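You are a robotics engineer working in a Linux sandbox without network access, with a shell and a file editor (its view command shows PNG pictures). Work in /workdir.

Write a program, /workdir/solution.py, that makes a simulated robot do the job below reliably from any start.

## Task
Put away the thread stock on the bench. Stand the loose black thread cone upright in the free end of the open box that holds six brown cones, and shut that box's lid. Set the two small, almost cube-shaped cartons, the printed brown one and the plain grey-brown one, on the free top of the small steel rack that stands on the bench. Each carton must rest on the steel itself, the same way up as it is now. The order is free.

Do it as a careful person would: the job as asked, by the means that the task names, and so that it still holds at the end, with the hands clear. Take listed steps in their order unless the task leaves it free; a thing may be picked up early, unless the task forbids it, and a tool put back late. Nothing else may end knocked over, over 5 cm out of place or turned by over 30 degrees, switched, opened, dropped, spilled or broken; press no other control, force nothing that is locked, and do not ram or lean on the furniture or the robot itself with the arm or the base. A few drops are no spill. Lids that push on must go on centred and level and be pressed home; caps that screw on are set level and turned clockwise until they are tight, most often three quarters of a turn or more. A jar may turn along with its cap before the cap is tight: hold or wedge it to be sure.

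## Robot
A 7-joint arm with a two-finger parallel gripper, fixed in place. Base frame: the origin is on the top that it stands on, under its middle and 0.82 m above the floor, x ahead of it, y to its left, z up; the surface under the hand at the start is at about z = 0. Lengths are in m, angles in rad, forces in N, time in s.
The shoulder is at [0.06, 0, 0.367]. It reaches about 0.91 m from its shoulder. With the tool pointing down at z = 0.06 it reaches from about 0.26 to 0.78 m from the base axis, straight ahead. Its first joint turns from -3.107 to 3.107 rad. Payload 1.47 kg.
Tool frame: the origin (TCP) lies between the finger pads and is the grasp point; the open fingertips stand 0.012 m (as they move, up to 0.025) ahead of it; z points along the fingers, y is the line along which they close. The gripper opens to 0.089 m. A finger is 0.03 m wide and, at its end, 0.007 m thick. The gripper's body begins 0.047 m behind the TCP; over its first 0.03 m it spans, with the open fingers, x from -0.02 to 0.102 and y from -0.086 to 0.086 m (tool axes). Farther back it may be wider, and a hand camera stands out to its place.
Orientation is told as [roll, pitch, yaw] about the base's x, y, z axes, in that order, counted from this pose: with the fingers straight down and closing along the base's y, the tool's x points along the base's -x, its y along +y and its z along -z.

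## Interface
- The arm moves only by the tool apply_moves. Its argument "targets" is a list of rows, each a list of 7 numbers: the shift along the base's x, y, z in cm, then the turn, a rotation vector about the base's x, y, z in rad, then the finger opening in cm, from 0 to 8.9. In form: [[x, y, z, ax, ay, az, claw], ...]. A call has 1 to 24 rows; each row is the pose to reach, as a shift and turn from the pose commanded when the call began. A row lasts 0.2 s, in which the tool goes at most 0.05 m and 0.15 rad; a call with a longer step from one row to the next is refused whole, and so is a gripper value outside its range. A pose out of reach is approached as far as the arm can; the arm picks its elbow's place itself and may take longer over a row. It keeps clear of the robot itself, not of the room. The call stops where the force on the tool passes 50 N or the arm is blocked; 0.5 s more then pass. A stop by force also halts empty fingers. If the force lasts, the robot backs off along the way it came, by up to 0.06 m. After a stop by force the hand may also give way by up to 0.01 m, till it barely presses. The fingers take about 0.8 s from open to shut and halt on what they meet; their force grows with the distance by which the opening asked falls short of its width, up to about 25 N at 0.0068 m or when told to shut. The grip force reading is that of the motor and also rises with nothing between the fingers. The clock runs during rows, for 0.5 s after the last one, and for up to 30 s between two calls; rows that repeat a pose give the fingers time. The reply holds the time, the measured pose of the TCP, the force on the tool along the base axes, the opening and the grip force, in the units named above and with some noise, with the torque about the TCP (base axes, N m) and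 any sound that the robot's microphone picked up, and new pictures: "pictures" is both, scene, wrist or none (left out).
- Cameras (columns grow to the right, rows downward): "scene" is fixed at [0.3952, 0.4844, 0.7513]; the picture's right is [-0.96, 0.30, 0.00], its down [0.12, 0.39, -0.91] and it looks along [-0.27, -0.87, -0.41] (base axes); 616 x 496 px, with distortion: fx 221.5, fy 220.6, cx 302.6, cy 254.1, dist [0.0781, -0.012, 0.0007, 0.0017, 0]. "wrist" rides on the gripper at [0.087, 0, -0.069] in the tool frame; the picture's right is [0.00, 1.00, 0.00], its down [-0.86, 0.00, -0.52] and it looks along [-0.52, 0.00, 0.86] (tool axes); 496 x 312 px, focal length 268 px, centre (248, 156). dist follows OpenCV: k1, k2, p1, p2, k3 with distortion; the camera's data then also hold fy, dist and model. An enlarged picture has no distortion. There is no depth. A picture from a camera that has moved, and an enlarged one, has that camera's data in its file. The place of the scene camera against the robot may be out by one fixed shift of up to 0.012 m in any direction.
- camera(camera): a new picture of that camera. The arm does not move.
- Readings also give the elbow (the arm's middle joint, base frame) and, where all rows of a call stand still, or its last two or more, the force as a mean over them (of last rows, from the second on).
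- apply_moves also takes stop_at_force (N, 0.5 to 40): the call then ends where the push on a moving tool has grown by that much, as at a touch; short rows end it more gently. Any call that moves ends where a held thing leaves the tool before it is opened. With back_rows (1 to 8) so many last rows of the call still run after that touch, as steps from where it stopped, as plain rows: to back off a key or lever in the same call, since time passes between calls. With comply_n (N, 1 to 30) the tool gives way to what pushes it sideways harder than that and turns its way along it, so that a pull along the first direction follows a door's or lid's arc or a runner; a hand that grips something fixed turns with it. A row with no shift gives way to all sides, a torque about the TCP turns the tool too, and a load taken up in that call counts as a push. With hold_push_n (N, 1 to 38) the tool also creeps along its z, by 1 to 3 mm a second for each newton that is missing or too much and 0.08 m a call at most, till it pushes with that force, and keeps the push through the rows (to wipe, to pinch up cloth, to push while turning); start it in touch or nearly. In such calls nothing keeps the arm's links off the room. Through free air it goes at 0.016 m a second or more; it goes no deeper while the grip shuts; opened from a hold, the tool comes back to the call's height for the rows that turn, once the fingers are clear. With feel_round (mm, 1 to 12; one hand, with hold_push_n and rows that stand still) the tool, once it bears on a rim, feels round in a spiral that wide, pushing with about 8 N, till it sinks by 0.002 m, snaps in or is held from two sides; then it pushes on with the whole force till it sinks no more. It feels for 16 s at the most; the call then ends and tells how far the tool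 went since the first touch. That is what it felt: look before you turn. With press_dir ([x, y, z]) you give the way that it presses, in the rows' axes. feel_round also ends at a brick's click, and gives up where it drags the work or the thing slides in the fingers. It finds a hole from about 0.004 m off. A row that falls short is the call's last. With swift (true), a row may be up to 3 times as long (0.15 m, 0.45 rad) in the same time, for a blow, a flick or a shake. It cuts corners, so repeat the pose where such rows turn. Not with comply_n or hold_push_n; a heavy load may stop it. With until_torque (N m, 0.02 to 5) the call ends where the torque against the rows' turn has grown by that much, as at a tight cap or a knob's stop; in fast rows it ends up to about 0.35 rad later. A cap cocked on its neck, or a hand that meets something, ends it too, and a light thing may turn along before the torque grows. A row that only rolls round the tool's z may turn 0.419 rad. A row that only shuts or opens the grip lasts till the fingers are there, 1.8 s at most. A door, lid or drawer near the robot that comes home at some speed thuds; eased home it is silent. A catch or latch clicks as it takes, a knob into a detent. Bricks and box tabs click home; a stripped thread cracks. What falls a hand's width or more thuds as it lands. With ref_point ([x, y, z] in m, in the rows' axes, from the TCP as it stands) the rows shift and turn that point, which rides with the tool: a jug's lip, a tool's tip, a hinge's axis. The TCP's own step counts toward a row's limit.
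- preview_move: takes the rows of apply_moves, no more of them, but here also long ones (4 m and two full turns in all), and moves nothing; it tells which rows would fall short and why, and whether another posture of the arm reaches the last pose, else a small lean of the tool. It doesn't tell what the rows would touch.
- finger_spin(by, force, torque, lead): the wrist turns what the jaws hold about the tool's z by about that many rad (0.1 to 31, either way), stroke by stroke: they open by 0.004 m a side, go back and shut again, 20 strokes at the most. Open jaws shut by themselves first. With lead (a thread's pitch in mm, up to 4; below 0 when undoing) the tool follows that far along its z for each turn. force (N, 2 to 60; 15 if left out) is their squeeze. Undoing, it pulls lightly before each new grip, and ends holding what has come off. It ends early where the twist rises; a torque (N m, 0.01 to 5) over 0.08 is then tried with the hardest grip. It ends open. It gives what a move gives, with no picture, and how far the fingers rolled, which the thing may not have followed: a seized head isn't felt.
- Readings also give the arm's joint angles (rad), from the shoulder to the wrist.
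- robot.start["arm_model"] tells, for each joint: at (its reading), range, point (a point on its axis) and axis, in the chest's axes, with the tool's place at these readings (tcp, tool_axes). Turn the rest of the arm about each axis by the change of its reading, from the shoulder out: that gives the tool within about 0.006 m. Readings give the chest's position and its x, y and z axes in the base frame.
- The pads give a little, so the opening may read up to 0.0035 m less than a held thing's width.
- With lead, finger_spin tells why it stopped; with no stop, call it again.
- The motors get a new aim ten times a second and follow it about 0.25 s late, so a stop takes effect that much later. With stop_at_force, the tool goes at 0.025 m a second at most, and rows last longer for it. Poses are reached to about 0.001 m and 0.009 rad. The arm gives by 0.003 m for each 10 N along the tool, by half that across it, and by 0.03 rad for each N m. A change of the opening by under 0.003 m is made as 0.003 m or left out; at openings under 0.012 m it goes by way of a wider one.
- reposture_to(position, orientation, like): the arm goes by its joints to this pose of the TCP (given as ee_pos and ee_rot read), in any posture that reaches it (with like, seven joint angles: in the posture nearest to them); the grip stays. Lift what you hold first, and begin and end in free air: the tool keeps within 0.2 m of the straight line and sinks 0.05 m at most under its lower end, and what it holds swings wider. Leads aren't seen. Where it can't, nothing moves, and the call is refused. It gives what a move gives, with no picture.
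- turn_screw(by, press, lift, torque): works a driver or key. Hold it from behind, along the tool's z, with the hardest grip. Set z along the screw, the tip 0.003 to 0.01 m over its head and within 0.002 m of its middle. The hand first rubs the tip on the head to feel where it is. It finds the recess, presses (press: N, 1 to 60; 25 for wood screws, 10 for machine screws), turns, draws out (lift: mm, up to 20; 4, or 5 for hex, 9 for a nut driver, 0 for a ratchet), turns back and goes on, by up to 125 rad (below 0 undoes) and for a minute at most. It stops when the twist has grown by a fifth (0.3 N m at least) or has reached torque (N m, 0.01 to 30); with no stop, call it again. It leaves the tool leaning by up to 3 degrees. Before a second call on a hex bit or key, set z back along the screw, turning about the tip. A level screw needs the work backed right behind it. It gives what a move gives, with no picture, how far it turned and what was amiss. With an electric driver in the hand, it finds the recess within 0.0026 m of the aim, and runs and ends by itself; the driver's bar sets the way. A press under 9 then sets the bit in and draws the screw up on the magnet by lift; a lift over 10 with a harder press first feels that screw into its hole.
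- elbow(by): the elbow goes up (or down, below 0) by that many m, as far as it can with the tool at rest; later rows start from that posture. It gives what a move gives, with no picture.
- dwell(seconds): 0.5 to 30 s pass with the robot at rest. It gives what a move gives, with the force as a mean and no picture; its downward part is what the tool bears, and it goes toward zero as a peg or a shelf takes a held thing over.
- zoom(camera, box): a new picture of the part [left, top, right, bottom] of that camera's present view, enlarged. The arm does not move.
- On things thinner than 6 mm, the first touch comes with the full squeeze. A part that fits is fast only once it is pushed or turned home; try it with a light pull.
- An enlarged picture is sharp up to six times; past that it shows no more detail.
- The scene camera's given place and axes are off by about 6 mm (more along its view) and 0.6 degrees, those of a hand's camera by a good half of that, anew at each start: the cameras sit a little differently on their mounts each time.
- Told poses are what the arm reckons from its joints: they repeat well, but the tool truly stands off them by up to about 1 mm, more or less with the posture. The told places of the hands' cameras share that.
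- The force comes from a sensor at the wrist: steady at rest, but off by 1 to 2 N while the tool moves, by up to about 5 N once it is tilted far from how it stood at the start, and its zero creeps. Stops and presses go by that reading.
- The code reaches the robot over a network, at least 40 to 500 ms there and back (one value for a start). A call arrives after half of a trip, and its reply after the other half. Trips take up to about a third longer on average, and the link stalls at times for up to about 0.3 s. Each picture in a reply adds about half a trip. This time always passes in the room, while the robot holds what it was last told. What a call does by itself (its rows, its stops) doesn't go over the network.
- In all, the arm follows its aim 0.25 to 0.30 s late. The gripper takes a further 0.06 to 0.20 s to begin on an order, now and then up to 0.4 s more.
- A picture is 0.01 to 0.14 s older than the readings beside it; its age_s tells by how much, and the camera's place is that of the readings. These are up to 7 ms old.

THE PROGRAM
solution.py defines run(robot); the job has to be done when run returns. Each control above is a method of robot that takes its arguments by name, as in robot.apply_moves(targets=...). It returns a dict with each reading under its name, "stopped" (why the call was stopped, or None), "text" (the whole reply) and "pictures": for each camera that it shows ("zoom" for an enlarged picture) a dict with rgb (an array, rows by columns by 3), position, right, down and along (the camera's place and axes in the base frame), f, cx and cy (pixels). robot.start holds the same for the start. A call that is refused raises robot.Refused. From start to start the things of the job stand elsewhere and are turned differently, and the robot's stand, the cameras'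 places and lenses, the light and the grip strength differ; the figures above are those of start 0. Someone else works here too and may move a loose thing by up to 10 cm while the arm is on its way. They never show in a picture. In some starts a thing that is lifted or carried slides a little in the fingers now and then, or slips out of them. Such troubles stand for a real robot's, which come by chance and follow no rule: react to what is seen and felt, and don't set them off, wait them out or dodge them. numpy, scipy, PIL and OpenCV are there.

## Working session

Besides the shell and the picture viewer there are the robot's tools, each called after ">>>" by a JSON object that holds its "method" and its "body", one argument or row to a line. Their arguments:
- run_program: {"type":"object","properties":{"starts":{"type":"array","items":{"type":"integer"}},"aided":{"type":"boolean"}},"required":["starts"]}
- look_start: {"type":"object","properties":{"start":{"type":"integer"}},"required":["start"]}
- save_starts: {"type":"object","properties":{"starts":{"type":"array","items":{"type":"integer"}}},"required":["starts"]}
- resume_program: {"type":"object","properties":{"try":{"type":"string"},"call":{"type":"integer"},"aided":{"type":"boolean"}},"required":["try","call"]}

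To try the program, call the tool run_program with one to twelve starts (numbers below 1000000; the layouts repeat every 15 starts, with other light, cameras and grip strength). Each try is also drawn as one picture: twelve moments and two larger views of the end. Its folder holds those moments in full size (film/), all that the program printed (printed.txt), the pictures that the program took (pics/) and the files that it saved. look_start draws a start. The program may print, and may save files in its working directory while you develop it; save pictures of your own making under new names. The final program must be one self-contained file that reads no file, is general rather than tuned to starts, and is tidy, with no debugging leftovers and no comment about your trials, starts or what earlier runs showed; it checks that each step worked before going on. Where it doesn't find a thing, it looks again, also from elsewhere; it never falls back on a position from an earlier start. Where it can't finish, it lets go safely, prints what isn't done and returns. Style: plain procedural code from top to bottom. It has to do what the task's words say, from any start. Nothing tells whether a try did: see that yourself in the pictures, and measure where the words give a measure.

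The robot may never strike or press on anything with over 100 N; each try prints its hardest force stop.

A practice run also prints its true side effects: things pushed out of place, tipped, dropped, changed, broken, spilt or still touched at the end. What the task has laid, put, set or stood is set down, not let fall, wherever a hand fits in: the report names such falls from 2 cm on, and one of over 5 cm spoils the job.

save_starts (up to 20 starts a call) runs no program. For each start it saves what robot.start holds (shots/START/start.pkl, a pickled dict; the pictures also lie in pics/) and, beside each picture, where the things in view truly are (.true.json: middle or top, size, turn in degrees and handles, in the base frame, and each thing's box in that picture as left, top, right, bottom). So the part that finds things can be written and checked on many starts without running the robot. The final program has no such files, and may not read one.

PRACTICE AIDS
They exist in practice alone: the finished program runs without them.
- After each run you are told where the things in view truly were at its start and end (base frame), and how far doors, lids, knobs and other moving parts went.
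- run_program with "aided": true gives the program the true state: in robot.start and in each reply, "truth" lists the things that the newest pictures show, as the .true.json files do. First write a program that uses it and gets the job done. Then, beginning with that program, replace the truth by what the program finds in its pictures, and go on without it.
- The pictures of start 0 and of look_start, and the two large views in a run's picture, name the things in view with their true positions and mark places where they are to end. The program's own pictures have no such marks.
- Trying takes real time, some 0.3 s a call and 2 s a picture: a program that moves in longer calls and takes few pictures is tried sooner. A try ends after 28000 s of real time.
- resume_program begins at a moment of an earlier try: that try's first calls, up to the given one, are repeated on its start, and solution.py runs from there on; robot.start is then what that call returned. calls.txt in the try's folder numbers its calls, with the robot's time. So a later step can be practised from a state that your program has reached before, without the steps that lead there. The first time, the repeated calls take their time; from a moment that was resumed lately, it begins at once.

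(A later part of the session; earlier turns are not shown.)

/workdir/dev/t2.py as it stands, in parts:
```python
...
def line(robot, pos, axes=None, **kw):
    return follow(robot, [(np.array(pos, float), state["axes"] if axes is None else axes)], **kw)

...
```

```bash
cd /workdir; cat runs/006_start7/log.txt | cut -c1-170 | head -16; cat > dev/common.py <<'E'
import json,glob,cv2,numpy as np,os,sys
def load(f):
    c=json.load(open(f[:-4]+'.json'))
    for k in('position','right','down','along'): c[k]=np.array(c[k],float)
    c['rgb']=cv2.imread(f)[...,::-1].copy(); return c
def truth(start):
    seen={}
    for s in (start%15,):
        for c in ('scene','wrist'):
            for t in json.load(open(f'/workdir/shots/{s}/pics/000_{c}.true.json'))['things']: seen.setdefault(t['name'],t)
    return seen
E
cat > dev/vis0.py <<'E'
import sys; sys.path.insert(0,'dev')
from common import *
from scipy.optimize import least_squares
from scipy.spatial.transform import Rotation
import time
def mkview(p):
    R=np.array([p['right'],p['down'],p['along']]); u,_,vt=np.linalg.svd(R); R=u@vt
    img=p['rgb'].astype(np.float32)
    m=np.ones(img.shape[:2],np.float32); cv2.fillPoly(m,[np.array([[228,186],[268,186],[290,220],[310,312],[186,312],[206,220]])],0)
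    return dict(R0=R,c0=p['position'],R=R,c=p['position'],K=np.array([[p['f'],0,p['cx']-.5],[0,p['f'],p['cy']-.5],[0,0,1]]),rgb=img,log=np.log(img+12),mask=m)
def homog(v,grid,z):
    x0,y0,s,w,h=grid
    return v['K']@v['R']@np.array([[s,0,x0-v['c'][0]],[0,s,y0-v['c'][1]],[0,0,z-v['c'][2]]])
def warp(v,img,grid,z):
    return cv2.warpPerspective(img,homog(v,grid,z),grid[3:],flags=cv2.INTER_LINEAR|cv2.WARP_INVERSE_MAP)
def setmount(views,x):
    d=Rotation.from_rotvec(x[3:]).as_matrix()
    for v in views: v['R']=d@v['R0']; v['c']=v['c0']+v['R0'].T@x[:3]
def ground(v,px,z=0):
    d=np.c_[px,np.ones(len(px))]@np.linalg.inv(v['K']).T@v['R']
    return v['c']+d*((z-v['c'][2])/d[:,2])[:,None]
def calibrate(views):
    x=np.zeros(6)
    for it in range(2):
        grid=(-0.4,-0.9,0.002,700,900)
        ims=[];ms=[]
        for v in views:
            g=v['log'].mean(2); g=cv2.GaussianBlur(g,(0,0),0.8)-cv2.GaussianBlur(g,(0,0),4); g=g/np.sqrt(cv2.GaussianBlur(g*g,(0,0),8)+1e-4)
            ims.append(np.clip(warp(v,g*v['mask'],grid,0)*45+128,0,255).astype(np.uint8)); ms.append(cv2.erode((warp(v,v['mask'],grid,0)>.99).astype(np.uint8),np.ones((25,25),np.uint8)))
        M=[]
        for i in range(len(views)):
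            for j in range(i):
                both=ms[i]&ms[j]
                if both.sum()<15000: continue
                a=cv2.goodFeaturesToTrack(ims[i],120,0.02,12,mask=both,blockSize=9)
                b,ok,err=cv2.calcOpticalFlowPyrLK(ims[i],ims[j],a,None,winSize=(25,25),maxLevel=1)
                a=a[:,0];b=b[:,0]
                good=[]
                for k in np.flatnonzero(ok[:,0]&(np.linalg.norm(a-b,axis=1)<9)):
                    n=cv2.matchTemplate(cv2.getRectSubPix(ims[i],(25,25),tuple(a[k])),cv2.getRectSubPix(ims[j],(25,25),tuple(b[k])),cv2.TM_CCOEFF_NORMED)[0,0]
                    if n>0.7: good.append(k)
                if good:
                    M.append((i,j,cv2.perspectiveTransform(a[good][None].astype(float),homog(views[i],grid,0))[0],cv2.perspectiveTransform(b[good][None].astype(float),homog(views[j],grid,0))[0]))
        def res(x):
            setmount(views,x)
            return np.concatenate([(ground(views[i],a)-ground(views[j],b))[:,:2].ravel()/0.001 for i,j,a,b in M]+[x/np.array([.004]*3+[.007]*3)])
        r0=res(x)
        s=least_squares(res,x,loss='cauchy',f_scale=0.7,x_scale=0.003); x=s.x; r=res(x)
        print(len(M),len(r)//2,'before',np.median(abs(r0)).round(2),'after',np.median(abs(r)).round(2),(x[:3]*1000).round(1),np.degrees(x[3:]).round(2))
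    return x
if __name__=='__main__':
  for s in (2,3,7,11,12,14):
    views=[mkview(load(f)) for f in sorted(glob.glob(f'runs/006_start{s}/pics/*wrist.png'))[1:]]
    t=time.time(); calibrate(views); print(s,time.time()-t)
E
python3 dev/vis0.py
```

```text
[-0.0005 -0.0005 -0.0006] [-0.063, -0.122, -0.675, 1.534, -0.473, 1.812, 1.803] [0.0628, -0.0329, 0.6631] None 13.8
   elbow [-0.063, -0.122, -0.675, 1.534, -0.473, 1.812, 1.803] [0.0628, -0.0329, 0.6631] None 14.7 chest axes: [[1.0, 0.0, 0.0], [0.0, 1.0, 0.0], [0.0, 0.0, 1.0]]
[ 0.0002 -0.0001  0.    ] [0.047, -0.115, -0.529, 1.543, -0.452, 1.796, 1.794] [0.0721, -0.0261, 0.6629] None 16.5
[ 0.     -0.0004 -0.0001] [0.159, -0.096, -0.384, 1.532, -0.431, 1.799, 1.766] [0.0831, -0.0161, 0.6631] None 18.3
[-0.0002  0.0001  0.0002] [0.274, -0.096, -0.236, 1.539, -0.419, 1.787, 1.763] [0.085, -0.006, 0.664] None 20.1
[0.0002 0.0003 0.    ] [0.389, -0.096, -0.086, 1.545, -0.405, 1.777, 1.759] [0.0841, 0.0051, 0.6641] None 22.0
   elbow [0.389, -0.096, -0.087, 1.545, -0.405, 1.777, 1.759] [0.0841, 0.0051, 0.6641] None 22.9 chest axes: [[1.0, 0.0, 0.0], [0.0, 1.0, 0.0], [0.0, 0.0, 1.0]]
[ 0.     -0.0007  0.0005] [0.506, -0.099, 0.063, 1.55, -0.393, 1.766, 1.737] [0.0791, 0.014, 0.6641] None 24.7
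[0.     0.0004 0.0001] [0.621, -0.094, 0.209, 1.543, -0.379, 1.772, 1.726] [0.0733, 0.022, 0.6641] None 26.5
[ 0.0001  0.0003 -0.0005] [0.738, -0.103, 0.353, 1.545, -0.36, 1.761, 1.717] [0.062, 0.0261, 0.6641] None 28.3
[ 0.0003 -0.0003 -0.0001] [0.857, -0.105, 0.503, 1.543, -0.351, 1.761, 1.7] [0.051, 0.0281, 0.663] None 30.1
   elbow [0.857, -0.105, 0.501, 1.543, -0.349, 1.761, 1.698] [0.051, 0.0281, 0.663] None 31.0 chest axes: [[1.0, 0.0, 0.0], [0.0, 1.0, 0.0], [0.0, 0.0, 1.0]]
[ 0.0004  0.0001 -0.0001] [0.969, -0.124, 0.646, 1.55, -0.326, 1.749, 1.682] [0.037, 0.022, 0.6629] None 32.8
[ 0.0003  0.0002 -0.0003] [1.464, -0.557, -0.234, 1.932, 0.283, 1.813, -1.681] [0.0601, -0.112, 0.643] None 40.0
   elbow [1.464, -0.557, -0.232, 1.932, 0.283, 1.813, -1.679] [0.0601, -0.112, 0.643] None 41.0 chest axes: [[1.0, 0.0, 0.0], [0.0, 1.0, 0.0], [0.0, 0.0, 1.0]]
[0.0002 0.0003 0.0003] [1.37, -0.583, -0.339, 1.934, 0.22, 1.792, -1.609] [0.0528, -0.121, 0.639] None 42.8
120 4872 before 4.1 after 0.37 [-0.5  2.4  9.8] [0.08 0.11 0.1 ]
120 4954 before 0.4 after 0.39 [-0.4  2.4  9.8] [0.07 0.12 0.1 ]
2 9.260504961013794
113 2066 before 2.72 after 0.73 [-1.6 -1.   4.4] [ 0.19 -0.29 -0.03]
112 2095 before 0.75 after 0.75 [-1.6 -0.9  4.4] [ 0.19 -0.28 -0.04]
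3 6.156777381896973
190 3503 before 2.0 after 0.84 [ 1.5  0.2 -3.5] [-0.03  0.25  0.08]
190 3539 before 0.85 after 0.85 [ 1.5  0.2 -3.6] [-0.03  0.25  0.07]
7 10.329769611358643
152 6312 before 4.69 after 0.43 [ 0.2 -0.1  7. ] [ 0.24  0.35 -0.08]
153 6541 before 0.46 after 0.46 [ 0.3 -0.3  7. ] [ 0.25  0.36 -0.08]
11 9.052448511123657
190 4788 before 4.01 after 0.65 [-0.8  3.4  1.2] [0.04 0.15 0.44]
190 4809 before 0.66 after 0.66 [-0.7  3.4  1.2] [0.04 0.15 0.45]
12 13.608816385269165
190 8585 before 2.13 after 0.48 [-0.6 -3.9 -3.2] [ 0.24 -0.12 -0.13]
190 8596 before 0.49 after 0.49 [-0.6 -3.9 -3.2] [ 0.24 -0.12 -0.13]
14 12.371949195861816
```

```bash
cd /workdir; cat > dev/vis1.py <<'E'
import sys; sys.path.insert(0,'dev')
from vis0 import *
import pickle
def getviews(s):
    views=[mkview(load(f)) for f in sorted(glob.glob(f'runs/006_start{s}/pics/*wrist.png'))[1:]]
    fn=f'dev/mount{s}.npy'
    if not os.path.exists(fn): np.save(fn,calibrate(views))
    setmount(views,np.load(fn)); return views
def feat(v):
    L=cv2.GaussianBlur(v['log'],(0,0),1.0); m=v['mask']
    g=L.mean(2); f=np.dstack([g,(L[...,0]-L[...,2])*1.0,(L[...,1]*2-L[...,0]-L[...,2])*1.0])
    f=f-cv2.GaussianBlur(f*m[...,None],(0,0),4)/(cv2.GaussianBlur(m,(0,0),4)[...,None]+1e-3)
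    f=f/np.sqrt(cv2.GaussianBlur((f*f).sum(2)*m,(0,0),3)+0.012**2)[...,None]
    return np.dstack([f*m[...,None],m])
def sweep(views,grid,zs):
    F=[feat(v) for v in views]; vol=[]
    for z in zs:
        S=0;Q=0
        for v,f in zip(views,F):
            w=warp(v,f,grid,z); S=S+w; Q=Q+w*w
        n=S[...,3]; q=Q[...,:3].sum(2); c=(S[...,:3]**2).sum(2)-q
        k=(5,5)
        vol.append(cv2.blur(c,k)/(cv2.blur(q*np.maximum(n-1,0),k)+3))
    return np.array(vol)
if __name__=='__main__':
  out=[]
  for s in (2,3,7,12):
    views=getviews(s)
    grid=(-0.3,-0.7,0.004,280,260) if s not in(3,7) else ((-0.3,-0.1,0.004,280,260) if s==3 else (-0.3,-0.5,0.004,280,260))
    zs=np.arange(-0.01,0.4,0.005)
    t=time.time(); vol=sweep(views,grid,zs); print(time.time()-t)
    H=zs[vol.argmax(0)]; C=vol.max(0)
    im=cv2.applyColorMap(np.clip((H+0.01)/0.41*255,0,255).astype(np.uint8),cv2.COLORMAP_TURBO); im[C<0.3]=0
    out.append(np.vstack([im[::-1],np.repeat(np.clip(C*255,0,255).astype(np.uint8)[::-1,:,None],3,2)]))
  cv2.imwrite('v/a.png',cv2.resize(np.hstack(out),None,fx=1.7,fy=1.7,interpolation=cv2.INTER_NEAREST))
E
python3 dev/vis1.py | tail -4
```

```text
4.494979619979858
190 4788 before 4.01 after 0.65 [-0.8  3.4  1.2] [0.04 0.15 0.44]
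190 4809 before 0.66 after 0.66 [-0.7  3.4  1.2] [0.04 0.15 0.45]
4.31264591217041
```

View /workdir/v/a.png

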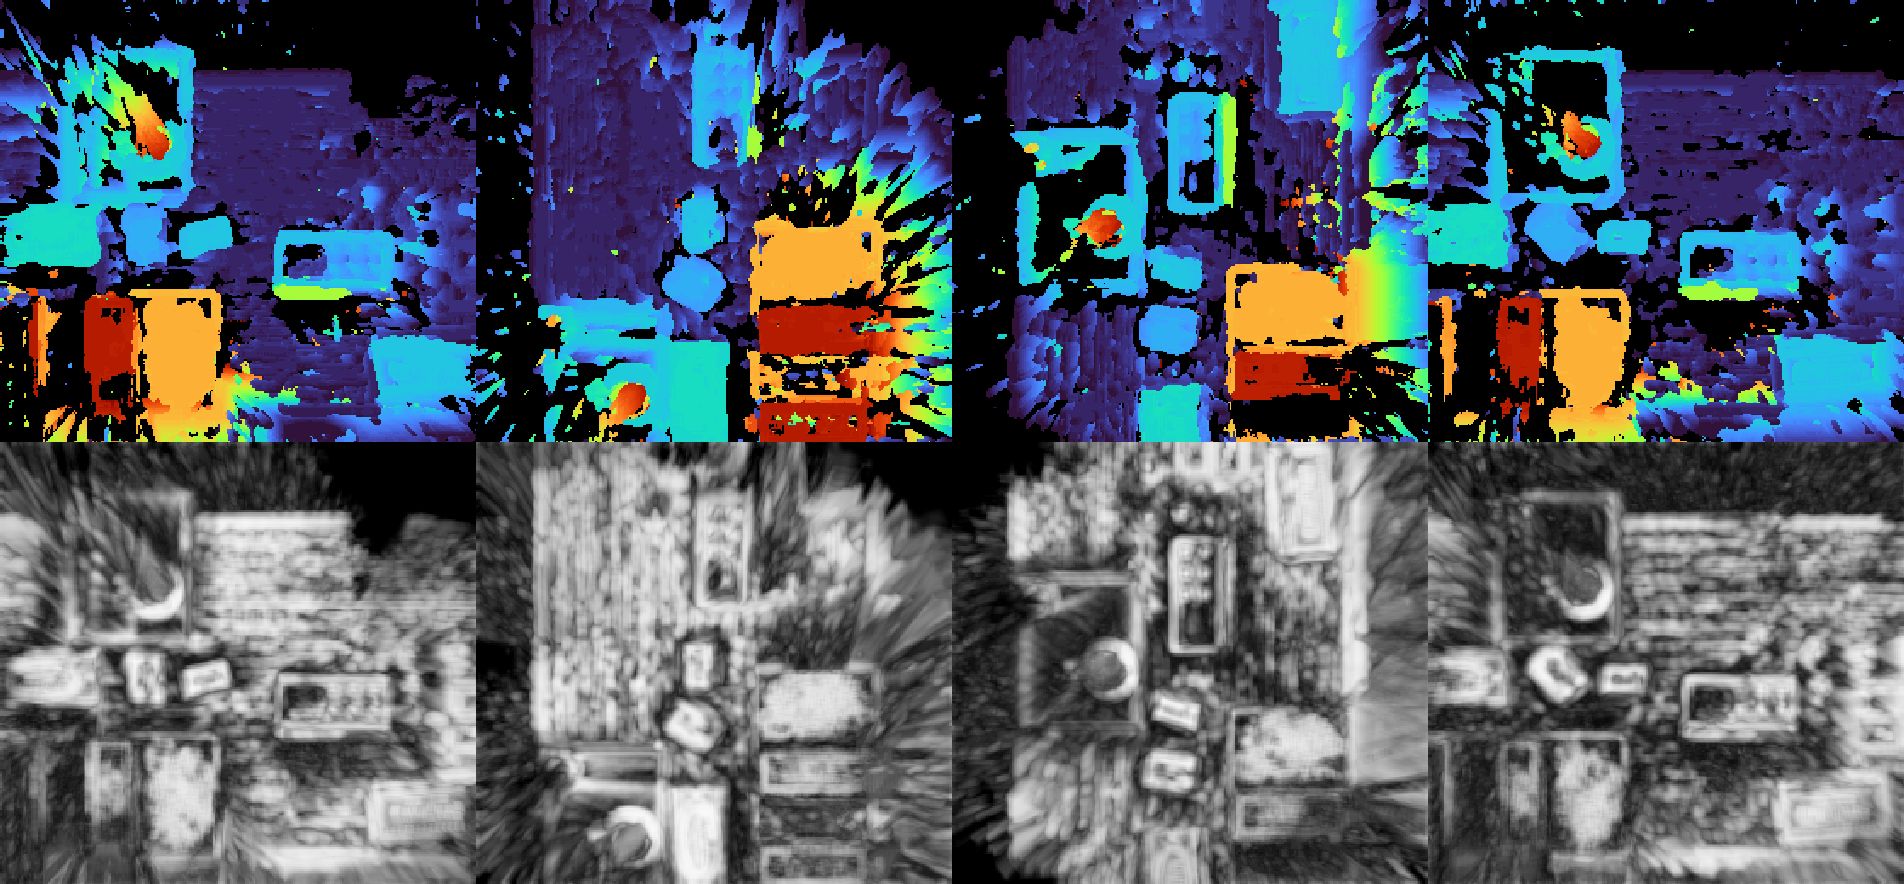

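```bash
cd /workdir; cat > dev/vis2.py <<'E'
import sys; sys.path.insert(0,'dev')
from vis1 import *
def fuse(views,grid,z):
    S=0
    for v in views:
        m=cv2.GaussianBlur(np.pad(v['mask'][8:-8,8:-8],8),(0,0),4)*v['mask']
        S=S+warp(v,np.dstack([v['log']*m[...,None],m]),grid,z)
    return S[...,:3]/(S[...,3:]+1e-4)
out=[]
for s in (2,3,7,12):
    views=getviews(s)
    if s in (3,7):
        y0=0.2 if s==3 else -0.3
        g1=(0.03,y0,0.0015,240,500); g2=(0.32,y0-0.05,0.0015,240,260)
        a=np.rot90(fuse(views,g1,0.09),1); b=np.rot90(fuse(views,g2,0.27),1)
    else:
        a=fuse(views,(-0.06,-0.39,0.0015,500,240),0.09); b=fuse(views,(-0.1,-0.68,0.0015,260,240),0.27)
    out.append(np.clip((np.exp(np.hstack([a,b]))-12)*1.5,0,255).astype(np.uint8)[::-1,:,::-1])
cv2.imwrite('v/a.png',cv2.resize(np.vstack(out),None,fx=1.6,fy=1.6))
E
python3 dev/vis2.py
```

```text
(no output)
```

View /workdir/v/a.png

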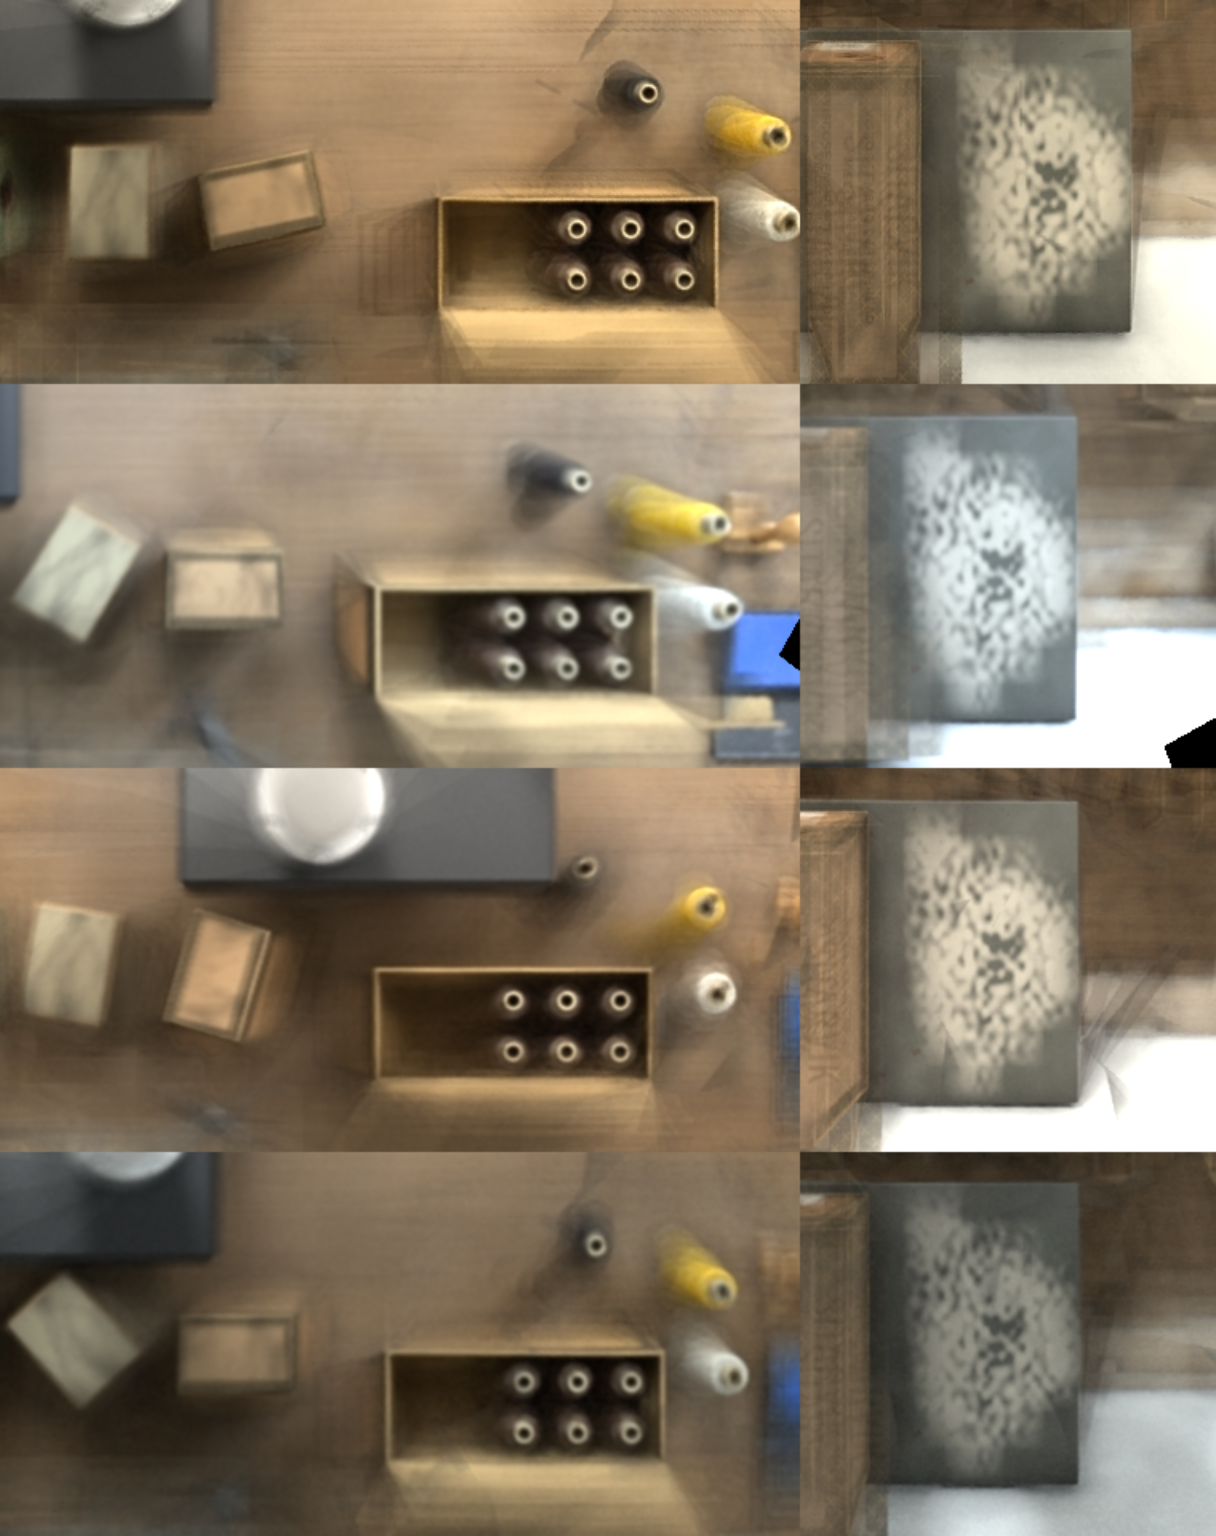

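```bash
cd /workdir; cat > dev/p1.py <<'E'
"""Put away the thread stock: the black cone into its box, the lid shut, two cartons onto the rack.

The hand camera surveys the bench from many places.  Its pictures are laid over one another on
level planes, where only what truly lies at that height comes out sharp.  This gives a height map
and the places of the things.  Grasps and paths are chosen by their clearance in that map, and each
step is checked by touch and by a new look.
"""
import cv2
import numpy as np
from scipy import ndimage
from scipy.optimize import least_squares
from scipy.spatial.transform import Rotation, Slerp

# The robot (m).
SHOULDER = np.array([0.06, 0.0, 0.367])
WRIST_BACK, WRIST_OFFSET = 0.247, 0.076       # from the TCP to the wrist: along the tool, across it
WRIST_RANGE = (0.145, 0.635)                  # comfortable distances from the shoulder to the wrist
PLATE = (np.array([-0.03, 0.05, 0.1]), (0.33, 0.345))   # its base plate: middle of the top, size
OPEN = 0.089

# The things (m).
CONE_HEIGHT, CONE_RADIUS = 0.083, 0.0225
TUBE_RADII = (0.006, 0.009)
BOX_SIZE, BOX_WALL, BOX_RIM, BOX_FLOOR = (0.26, 0.106), 0.004, 0.097, 0.003
BROWN_CONE_TOP = 0.093
LID_LENGTH = 0.105
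RACK_FREE_SIZE = (0.27, 0.194)
CARTONS = {
    "printed brown carton": {"size": (0.11, 0.075), "height": 0.1, "border": 0.009},
    "plain grey carton": {"size": (0.11, 0.08), "height": 0.085, "border": None},
}

UP = np.array([0.0, 0.0, 1.0])
FLIP = np.diag([1.0, -1.0, -1.0])


# ---------------------------------------------------------------- geometry

def wrap(angle):
    return (angle + np.pi) % (2 * np.pi) - np.pi


def turn(vector):
    return Rotation.from_rotvec(vector).as_matrix()


def level(angle):
    """The level unit vector with this heading."""
    return np.array([np.cos(angle), np.sin(angle), 0.0])


def heading_of(vector):
    return np.arctan2(vector[1], vector[0])


def at_height(point, z):
    return np.array([point[0], point[1], z])


def apart(a, b):
    """The distance between two points, seen from above."""
    return np.hypot(a[0] - b[0], a[1] - b[1])


def corners(middle, angle, size):
    along, across = level(angle) * size[0] / 2, level(angle + np.pi / 2) * size[1] / 2
    return np.array([middle + i * along + j * across for i, j in ((-1, -1), (1, -1), (1, 1), (-1, 1))])


def hand_axes(heading, lean=0.0):
    """Tool axes with the camera toward the heading and the hand leaning that way by lean."""
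    return turn(UP * heading) @ turn([0.0, lean, 0.0]) @ FLIP


def fingertip_reach(opening):
    return 0.025 - 0.013 * (opening / OPEN) ** 3


def finger_blocks(opening):
    """The fingers and their links as blocks (low corner, high corner) in the tool frame."""
    tip, half = fingertip_reach(opening), opening / 2
    parts = ((0.016, 0.007, 0.0, 0.04), (0.012, 0.014, 0.01, 0.04), (0.016, 0.02, 0.036, 0.06),
             (0.009, 0.034, 0.053, 0.08), (0.009, 0.051 - 0.008 * (opening / OPEN) ** 3, 0.066, 0.1))
    return [((-wide, min(side * half, side * (half + thick)), tip - far),
             (wide, max(side * half, side * (half + thick)), tip - near))
            for side in (-1, 1) for wide, thick, near, far in parts]


def block_points(low, high, step):
    """Points on the faces of a block."""
    ticks = [np.linspace(a, b, int(np.ceil((b - a) / step)) + 1) for a, b in zip(low, high)]
    points = np.stack(np.meshgrid(*ticks), -1).reshape(-1, 3)
    return points[(np.isclose(points, low) | np.isclose(points, high)).any(1)]


def hand_points(opening):
    """Points on the outside of the hand, its camera and the wrist, in the tool frame."""
    body = (((-0.024, -0.05, -0.09), (0.024, 0.05, -0.053)), ((-0.038, -0.048, -0.16), (0.038, 0.048, -0.085)),
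            ((-0.057, -0.018, -0.127), (-0.03, 0.018, -0.085)), ((0.03, -0.005, -0.13), (0.075, 0.005, -0.085)),
            ((0.07, -0.016, -0.105), (0.105, 0.016, -0.062)), ((-0.05, -0.055, -0.3), (0.05, 0.055, -0.15)))
    return np.vstack([block_points(*block, 0.008) for block in finger_blocks(opening)]
                     + [block_points(*block, 0.014) for block in body])


# ---------------------------------------------------------------- pictures

def set_mount(view, mount):
    """Correct a view's told camera place by the mount's error (shift, turn; camera axes)."""
    view["axes"] = turn(mount[3:]) @ view["told_axes"]
    view["place"] = view["told_place"] + view["told_axes"].T @ mount[:3]


def project(view, points):
    rays = (points - view["place"]) @ view["axes"].T @ view["lens"].T
    return rays[..., :2] / np.maximum(rays[..., 2:], 1e-3)


def make_view(picture, mount, hiding):
    """A picture as log brightness and two colour channels, with the parts hidden by the hand masked."""
    log = np.log(picture["rgb"].astype(np.float32) + 12)
    mix = np.float32([[1 / 3, 1, -1], [1 / 3, 0, 2], [1 / 3, -1, -1]])
    view = {"colour": log @ mix, "told_place": np.array(picture["position"], float),
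            "told_axes": Rotation.from_matrix([picture[k] for k in ("right", "down", "along")]).as_matrix(),
            "lens": np.array([[picture["f"], 0, picture["cx"] - 0.5], [0, picture["f"], picture["cy"] - 0.5], [0, 0, 1]])}
    set_mount(view, mount)
    free = np.ones(log.shape[:2], np.uint8)
    for points in hiding:
        cv2.fillConvexPoly(free, cv2.convexHull(project(view, points).clip(-2000, 2000).astype(np.int32)), 0)
    depth = cv2.distanceTransform(np.pad(free, 1), cv2.DIST_L2, 3)[1:-1, 1:-1]
    view["weight"] = np.clip((depth - 3) / 14, 0, 1) ** 2
    return view


def make_grid(middle, half_size, cell, angle=0.0):
    """A level raster; "map" takes (column, row, 1) to (x, y)."""
    shape = tuple(2 * int(np.ceil(half / cell)) + 1 for half in np.broadcast_to(half_size, 2))
    steps = turn(UP * angle)[:2, :2] * cell
    origin = np.asarray(middle)[:2] - steps @ (np.array(shape) - 1) / 2
    return {"map": np.column_stack([steps, origin]), "shape": shape, "cell": cell}


def grid_point(grid, column, row, z):
    return np.append(grid["map"] @ [column, row, 1], z)


def grid_cells(grid, points):
    return (np.asarray(points)[..., :2] - grid["map"][:, 2]) @ np.linalg.inv(grid["map"][:, :2]).T


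def homography(view, grid, z):
    rays = np.vstack([grid["map"], [0, 0, z]]) - np.outer(view["place"], [0, 0, 1])
    return view["lens"] @ view["axes"] @ rays


def lay_flat(view, image, grid, z):
    """The view's image as it would lie on the level plane at height z."""
    return cv2.warpPerspective(image, homography(view, grid, z), grid["shape"],
                               flags=cv2.INTER_LINEAR | cv2.WARP_INVERSE_MAP)


def overlay(views, grid, z):
    """The mean of the views on a level plane, and how many of them saw each cell."""
    total = sum(lay_flat(view, np.dstack([view["colour"] * view["weight"][..., None], view["weight"]]), grid, z)
                for view in views)
    return total[..., :3] / (total[..., 3:] + 1e-6), total[..., 3]


def blur(image, sigma):
    return cv2.GaussianBlur(image, (0, 0), sigma)


def texture(view):
    """The view's fine detail at an even contrast, and as a fourth channel where it is valid."""
    if "texture" not in view:
        valid = (view["weight"] > 0.1).astype(np.float32)[..., None]
        detail = blur(view["colour"], 1.0)
        detail = (detail - blur(detail * valid, 4) / (blur(valid, 4)[..., None] + 1e-3)) * valid
        detail /= np.sqrt(blur((detail ** 2).sum(2), 3) + 0.012 ** 2)[..., None]
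        view["texture"] = np.dstack([detail, valid])
    return view["texture"]


def agreement(views, grid, z, window):
    """How well the views agree about each cell if it lies at height z (1 is perfect)."""
    total = np.zeros(grid["shape"][::-1] + (4,), np.float32)
    squares = np.zeros_like(total)
    for view in views:
        layer = lay_flat(view, texture(view), grid, z)
        cv2.accumulate(layer, total)
        cv2.accumulateSquare(layer, squares)
    channels = np.float32([1, 1, 1, 0])
    own = squares @ channels
    shared = (total * total) @ channels - own
    return cv2.blur(shared, window) / (cv2.blur(own * np.maximum(total[..., 3] - 1, 0), window) + 0.15 * len(views))


def bench_matches(views, grid):
    """Patches of the bench top found in two views: (view, view, pixels, pixels) for each pair."""
    flats = [np.clip(lay_flat(view, texture(view)[..., 0].copy(), grid, 0) * 50 + 128, 0, 255).astype(np.uint8)
             for view in views]
    masks = [cv2.erode(np.uint8(lay_flat(view, view["weight"], grid, 0) > 0.1), np.ones((25, 25))) for view in views]
    matches = []
    for i in range(len(views)):
        for j in range(i):
            shared = masks[i] & masks[j]
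            here = cv2.goodFeaturesToTrack(flats[i], 100, 0.02, 12, mask=shared, blockSize=9) if shared.sum() > 15000 else None
            if here is None:
                continue
            there, found, _ = cv2.calcOpticalFlowPyrLK(flats[i], flats[j], here, None, winSize=(25, 25), maxLevel=1)
            good = [k for k in np.flatnonzero(found[:, 0] & (np.linalg.norm(here - there, axis=2)[:, 0] < 10))
                    if cv2.matchTemplate(cv2.getRectSubPix(flats[i], (25, 25), tuple(here[k, 0])),
                                         cv2.getRectSubPix(flats[j], (25, 25), tuple(there[k, 0])),
                                         cv2.TM_CCOEFF_NORMED)[0, 0] > 0.7]
            if good:
                matches.append((views[i], views[j],
                                cv2.perspectiveTransform(here[good].astype(float), homography(views[i], grid, 0))[:, 0],
                                cv2.perspectiveTransform(there[good].astype(float), homography(views[j], grid, 0))[:, 0]))
    return matches


def on_bench(view, pixels):
    rays = np.column_stack([pixels, np.ones(len(pixels))]) @ np.linalg.inv(view["lens"]).T @ view["axes"]
    return view["place"][:2] - rays[:, :2] * view["place"][2] / rays[:, 2:]


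def covered_grid(views, cell):
    """A raster over what the views show within the arm's reach."""
    places = np.array([view["place"][:2] for view in views])
    low = np.maximum(places.min(0) - 0.45, SHOULDER[:2] - 0.9)
    high = np.minimum(places.max(0) + 0.45, SHOULDER[:2] + 0.9)
    return make_grid((low + high) / 2, (high - low) / 2, cell)


def calibrate(views, mount):
    """The error of the camera's mount that makes the views agree about the bench top."""
    matches = bench_matches(views, covered_grid(views, 0.002))

    def misfit(guess):
        for view in views:
            set_mount(view, guess)
        gaps = [(on_bench(a, here) - on_bench(b, there)).ravel() / 0.001 for a, b, here, there in matches]
        return np.concatenate(gaps + [guess / np.repeat([0.005, 0.007], 3)])

    mount = least_squares(misfit, mount, loss="cauchy", f_scale=0.7, x_scale=0.003).x
    misfit(mount)
    return mount


def measure_heights(views):
    """A height map of the bench, with the views' agreement as its trust."""
    grid = covered_grid(views, 0.004)
    height = np.zeros(grid["shape"][::-1], np.float32)
    trust = np.zeros_like(height)
    for z in np.arange(0.0, 0.4, 0.005):
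        score = agreement(views, grid, z, (5, 5))
        height[score > trust] = z
        trust = np.maximum(trust, score)
    return {"grid": grid, "height": height, "trust": trust}
E
cat > dev/d1.py <<'E'
import sys; sys.path.insert(0,'dev')
from common import *
import p1 as M, pickle, time
def tool_of(p):
    R=np.array([p['right'],p['down'],p['along']])   # rows
    C=np.array([[0,1,0],[-0.8558,0,-0.5172],[-0.5172,0,0.8558]])
    A=R.T@C; return p['position']-A@np.array([0.087,0,-0.069]),A
def view_of(p,mount,w,mod=M):
    pos,A=tool_of(p)
    return mod.make_view(p,mount,[pos+mod.block_points(*b,1.0)@A.T for b in mod.finger_blocks(w)])
if __name__=='__main__':
  for run,s,w in [('004',0,.089)]+[('006',s,0.0) for s in (2,3,7,11,12,14)]:
    pics=[load(f) for f in sorted(glob.glob(f'runs/{run}_start{s}/pics/*wrist.png'))[1:]]
    t=time.time(); views=[view_of(p,np.zeros(6),w) for p in pics]; m=M.calibrate(views,np.zeros(6)); t1=time.time()
    hm=M.measure_heights(views); print(s,(m*1000).round(1),t1-t,time.time()-t1,hm['grid']['shape'])
    pickle.dump((pics,w,m,hm),open(f'dev/s{s}.pkl','wb'))
E
python3 dev/d1.py; cat > dev/d2.py <<'E'
import sys; sys.path.insert(0,'dev')
from d1 import *
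def get(s,mod=M):
    pics,w,m,hm=pickle.load(open(f'dev/s{s}.pkl','rb')); return [view_of(p,m,w,mod) for p in pics],m,hm
def rgb(c,g=1.5):
    mix=np.float32([[1/3,1,-1],[1/3,0,2],[1/3,-1,-1]]); return np.clip((np.exp(c@np.linalg.inv(mix))-12)*g,0,255).astype(np.uint8)[...,::-1].copy()
if __name__=='__main__':
    views,m,hm=get(0)
    g=M.make_grid([0,0.05],0.25,0.001); a=rgb(M.overlay(get(7)[0],g,0.1)[0])
    for x in np.arange(-0.2,0.25,0.05): cv2.putText(a,f'{x:.2f}',(int(M.grid_cells(g,[x,0])[0]),12),0,.35,(0,255,255)); cv2.line(a,(int(M.grid_cells(g,[x,0])[0]),0),(int(M.grid_cells(g,[x,0])[0]),500),(0,255,255),1)
    for y in np.arange(-0.15,0.3,0.05): cv2.putText(a,f'{y:.2f}',(0,int(M.grid_cells(g,[0,y])[1])),0,.35,(0,255,255)); cv2.line(a,(0,int(M.grid_cells(g,[0,y])[1])),(500,int(M.grid_cells(g,[0,y])[1])),(0,255,255),1)
    P='runs/005_start0/pics/'
    o=[a]
    v=view_of(load(P+'053_wrist.png'),m,.089); o.append(rgb(M.overlay([v],M.make_grid([.163,-.221],.075,.0003,np.radians(131)),0.1)[0],2)[:501,:501])
    v=view_of(load(P+'069_wrist.png'),m,.089); o.append(rgb(M.overlay([v],M.make_grid([.04,-.22],.075,.0003,np.radians(90)),0.085)[0],2)[:501,:501])
    v=view_of(load(P+'005_wrist.png'),m,.07); o.append(rgb(M.overlay([v],M.make_grid([.55,-.12],.05,.0002),0.083)[0],2)[:501,:501])
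    v=view_of(load(P+'017_wrist.png'),m,.055); o.append(rgb(M.overlay([v],M.make_grid([.48,-.27],.15,.0006),0.097)[0],2)[:501,:501])
    v=view_of(load(P+'045_wrist.png'),m,.0); o.append(rgb(M.overlay([v],M.make_grid([.48,-.27],.15,.0006),0.099)[0],2)[:501,:501])
    for k in o[1:]: cv2.drawMarker(k,(250,250),(0,255,0),cv2.MARKER_CROSS,8)
    cv2.imwrite('v/a.png',np.vstack([np.hstack(o[:3]),np.hstack(o[3:])]))
E
python3 dev/d2.py
```

```text
0 [-1.6 -1.5  5.1 -1.3  4.6  5.8] 8.156903266906738 5.3955981731414795 (371, 417)
2 [-0.5  2.2  9.8  1.6  2.   1.9] 4.011412858963013 3.65423583984375 (389, 327)
3 [-1.4 -1.2  4.4  3.8 -4.7 -0.5] 3.3531458377838135 3.620565891265869 (359, 367)
7 [ 1.8  0.2 -3.4 -0.4  4.7  1.3] 5.299923419952393 5.037820100784302 (337, 427)
11 [ 0.2 -0.3  7.   4.3  6.2 -1.2] 5.561854839324951 4.516460180282593 (397, 361)
12 [-0.6  3.   1.3  1.2  2.8  7.8] 6.948002815246582 5.047581195831299 (397, 369)
14 [-0.6 -4.1 -3.2  4.5 -2.1 -2.2] 7.010505676269531 5.228626012802124 (389, 379)
```

View /workdir/v/a.png

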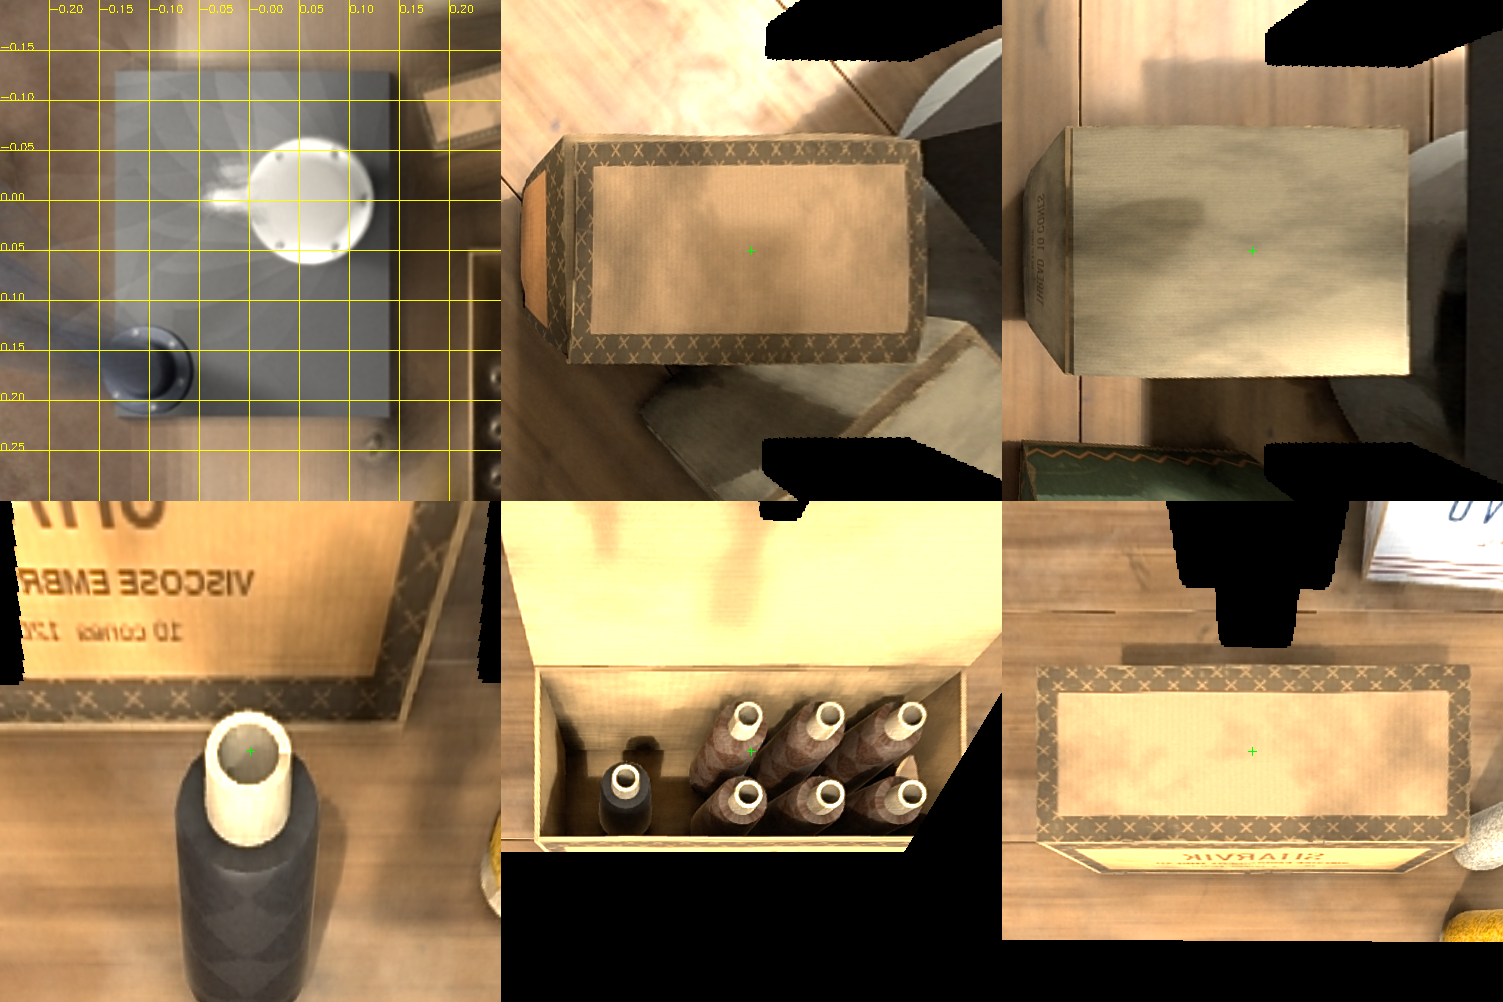

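```bash
cd /workdir; cat > dev/d3.py <<'E'
import sys; sys.path.insert(0,'dev')
from d2 import *
views,m,hm=get(0); P='runs/005_start0/pics/'
o=[]
for names,c,yaw,h in ((('050','051','053'),[.163,-.221],131,0.1),(('066','067','069'),[.04,-.22],90,0.085)):
    vs=[view_of(load(P+n+'_wrist.png'),m,.089) for n in names]
    g=M.make_grid(c,.075,.001,np.radians(yaw))
    zs=np.arange(h-0.016,h+0.006,0.001)
    vol=np.array([M.agreement(views,g,z,(25,25)) for z in zs]); print((zs[vol.argmax(0)][30:121:15,25:126:12]*1000).round(0))
    for v in vs+[None]:
        k=rgb(M.overlay([v] if v else views,M.make_grid(c,.075,.0003,np.radians(yaw)),h)[0],2)[:501,:501]; cv2.drawMarker(k,(250,250),(0,255,0),cv2.MARKER_CROSS,8)
        w=(0.075 if h==0.1 else 0.08)/2/.0003; cv2.rectangle(k,(250-183,int(250-w)),(250+183,int(250+w)),(0,255,0),1); o.append(k)
cv2.imwrite('v/a.png',np.vstack([np.hstack(o[:4]),np.hstack(o[4:])]))
E
python3 dev/d3.py
```

```text
[[ 97.  96.  84.  96.  96.  97.  86.  85.  84.]
 [ 98.  98.  97.  98.  98.  98.  98.  98.  98.]
 [ 98.  99.  98.  99.  98.  98.  98.  98.  99.]
 [ 98.  99.  99.  99. 100.  99.  99. 100. 101.]
 [ 97.  98.  98.  98.  99.  98.  98.  98.  99.]
 [ 96.  97.  97.  97.  96.  97.  97.  97.  97.]
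 [ 97.  96.  96.  96.  95.  95.  95.  95.  84.]]
[[76. 78. 78. 80. 83. 87. 88. 91. 88.]
 [79. 81. 81. 81. 84. 86. 87. 87. 81.]
 [80. 81. 83. 84. 85. 84. 84. 84. 80.]
 [81. 83. 85. 84. 84. 84. 84. 85. 80.]
 [81. 83. 84. 84. 85. 86. 87. 91. 80.]
 [80. 76. 81. 82. 83. 84. 83. 82. 80.]
 [81. 79. 79. 78. 77. 81. 82. 81. 79.]]
```

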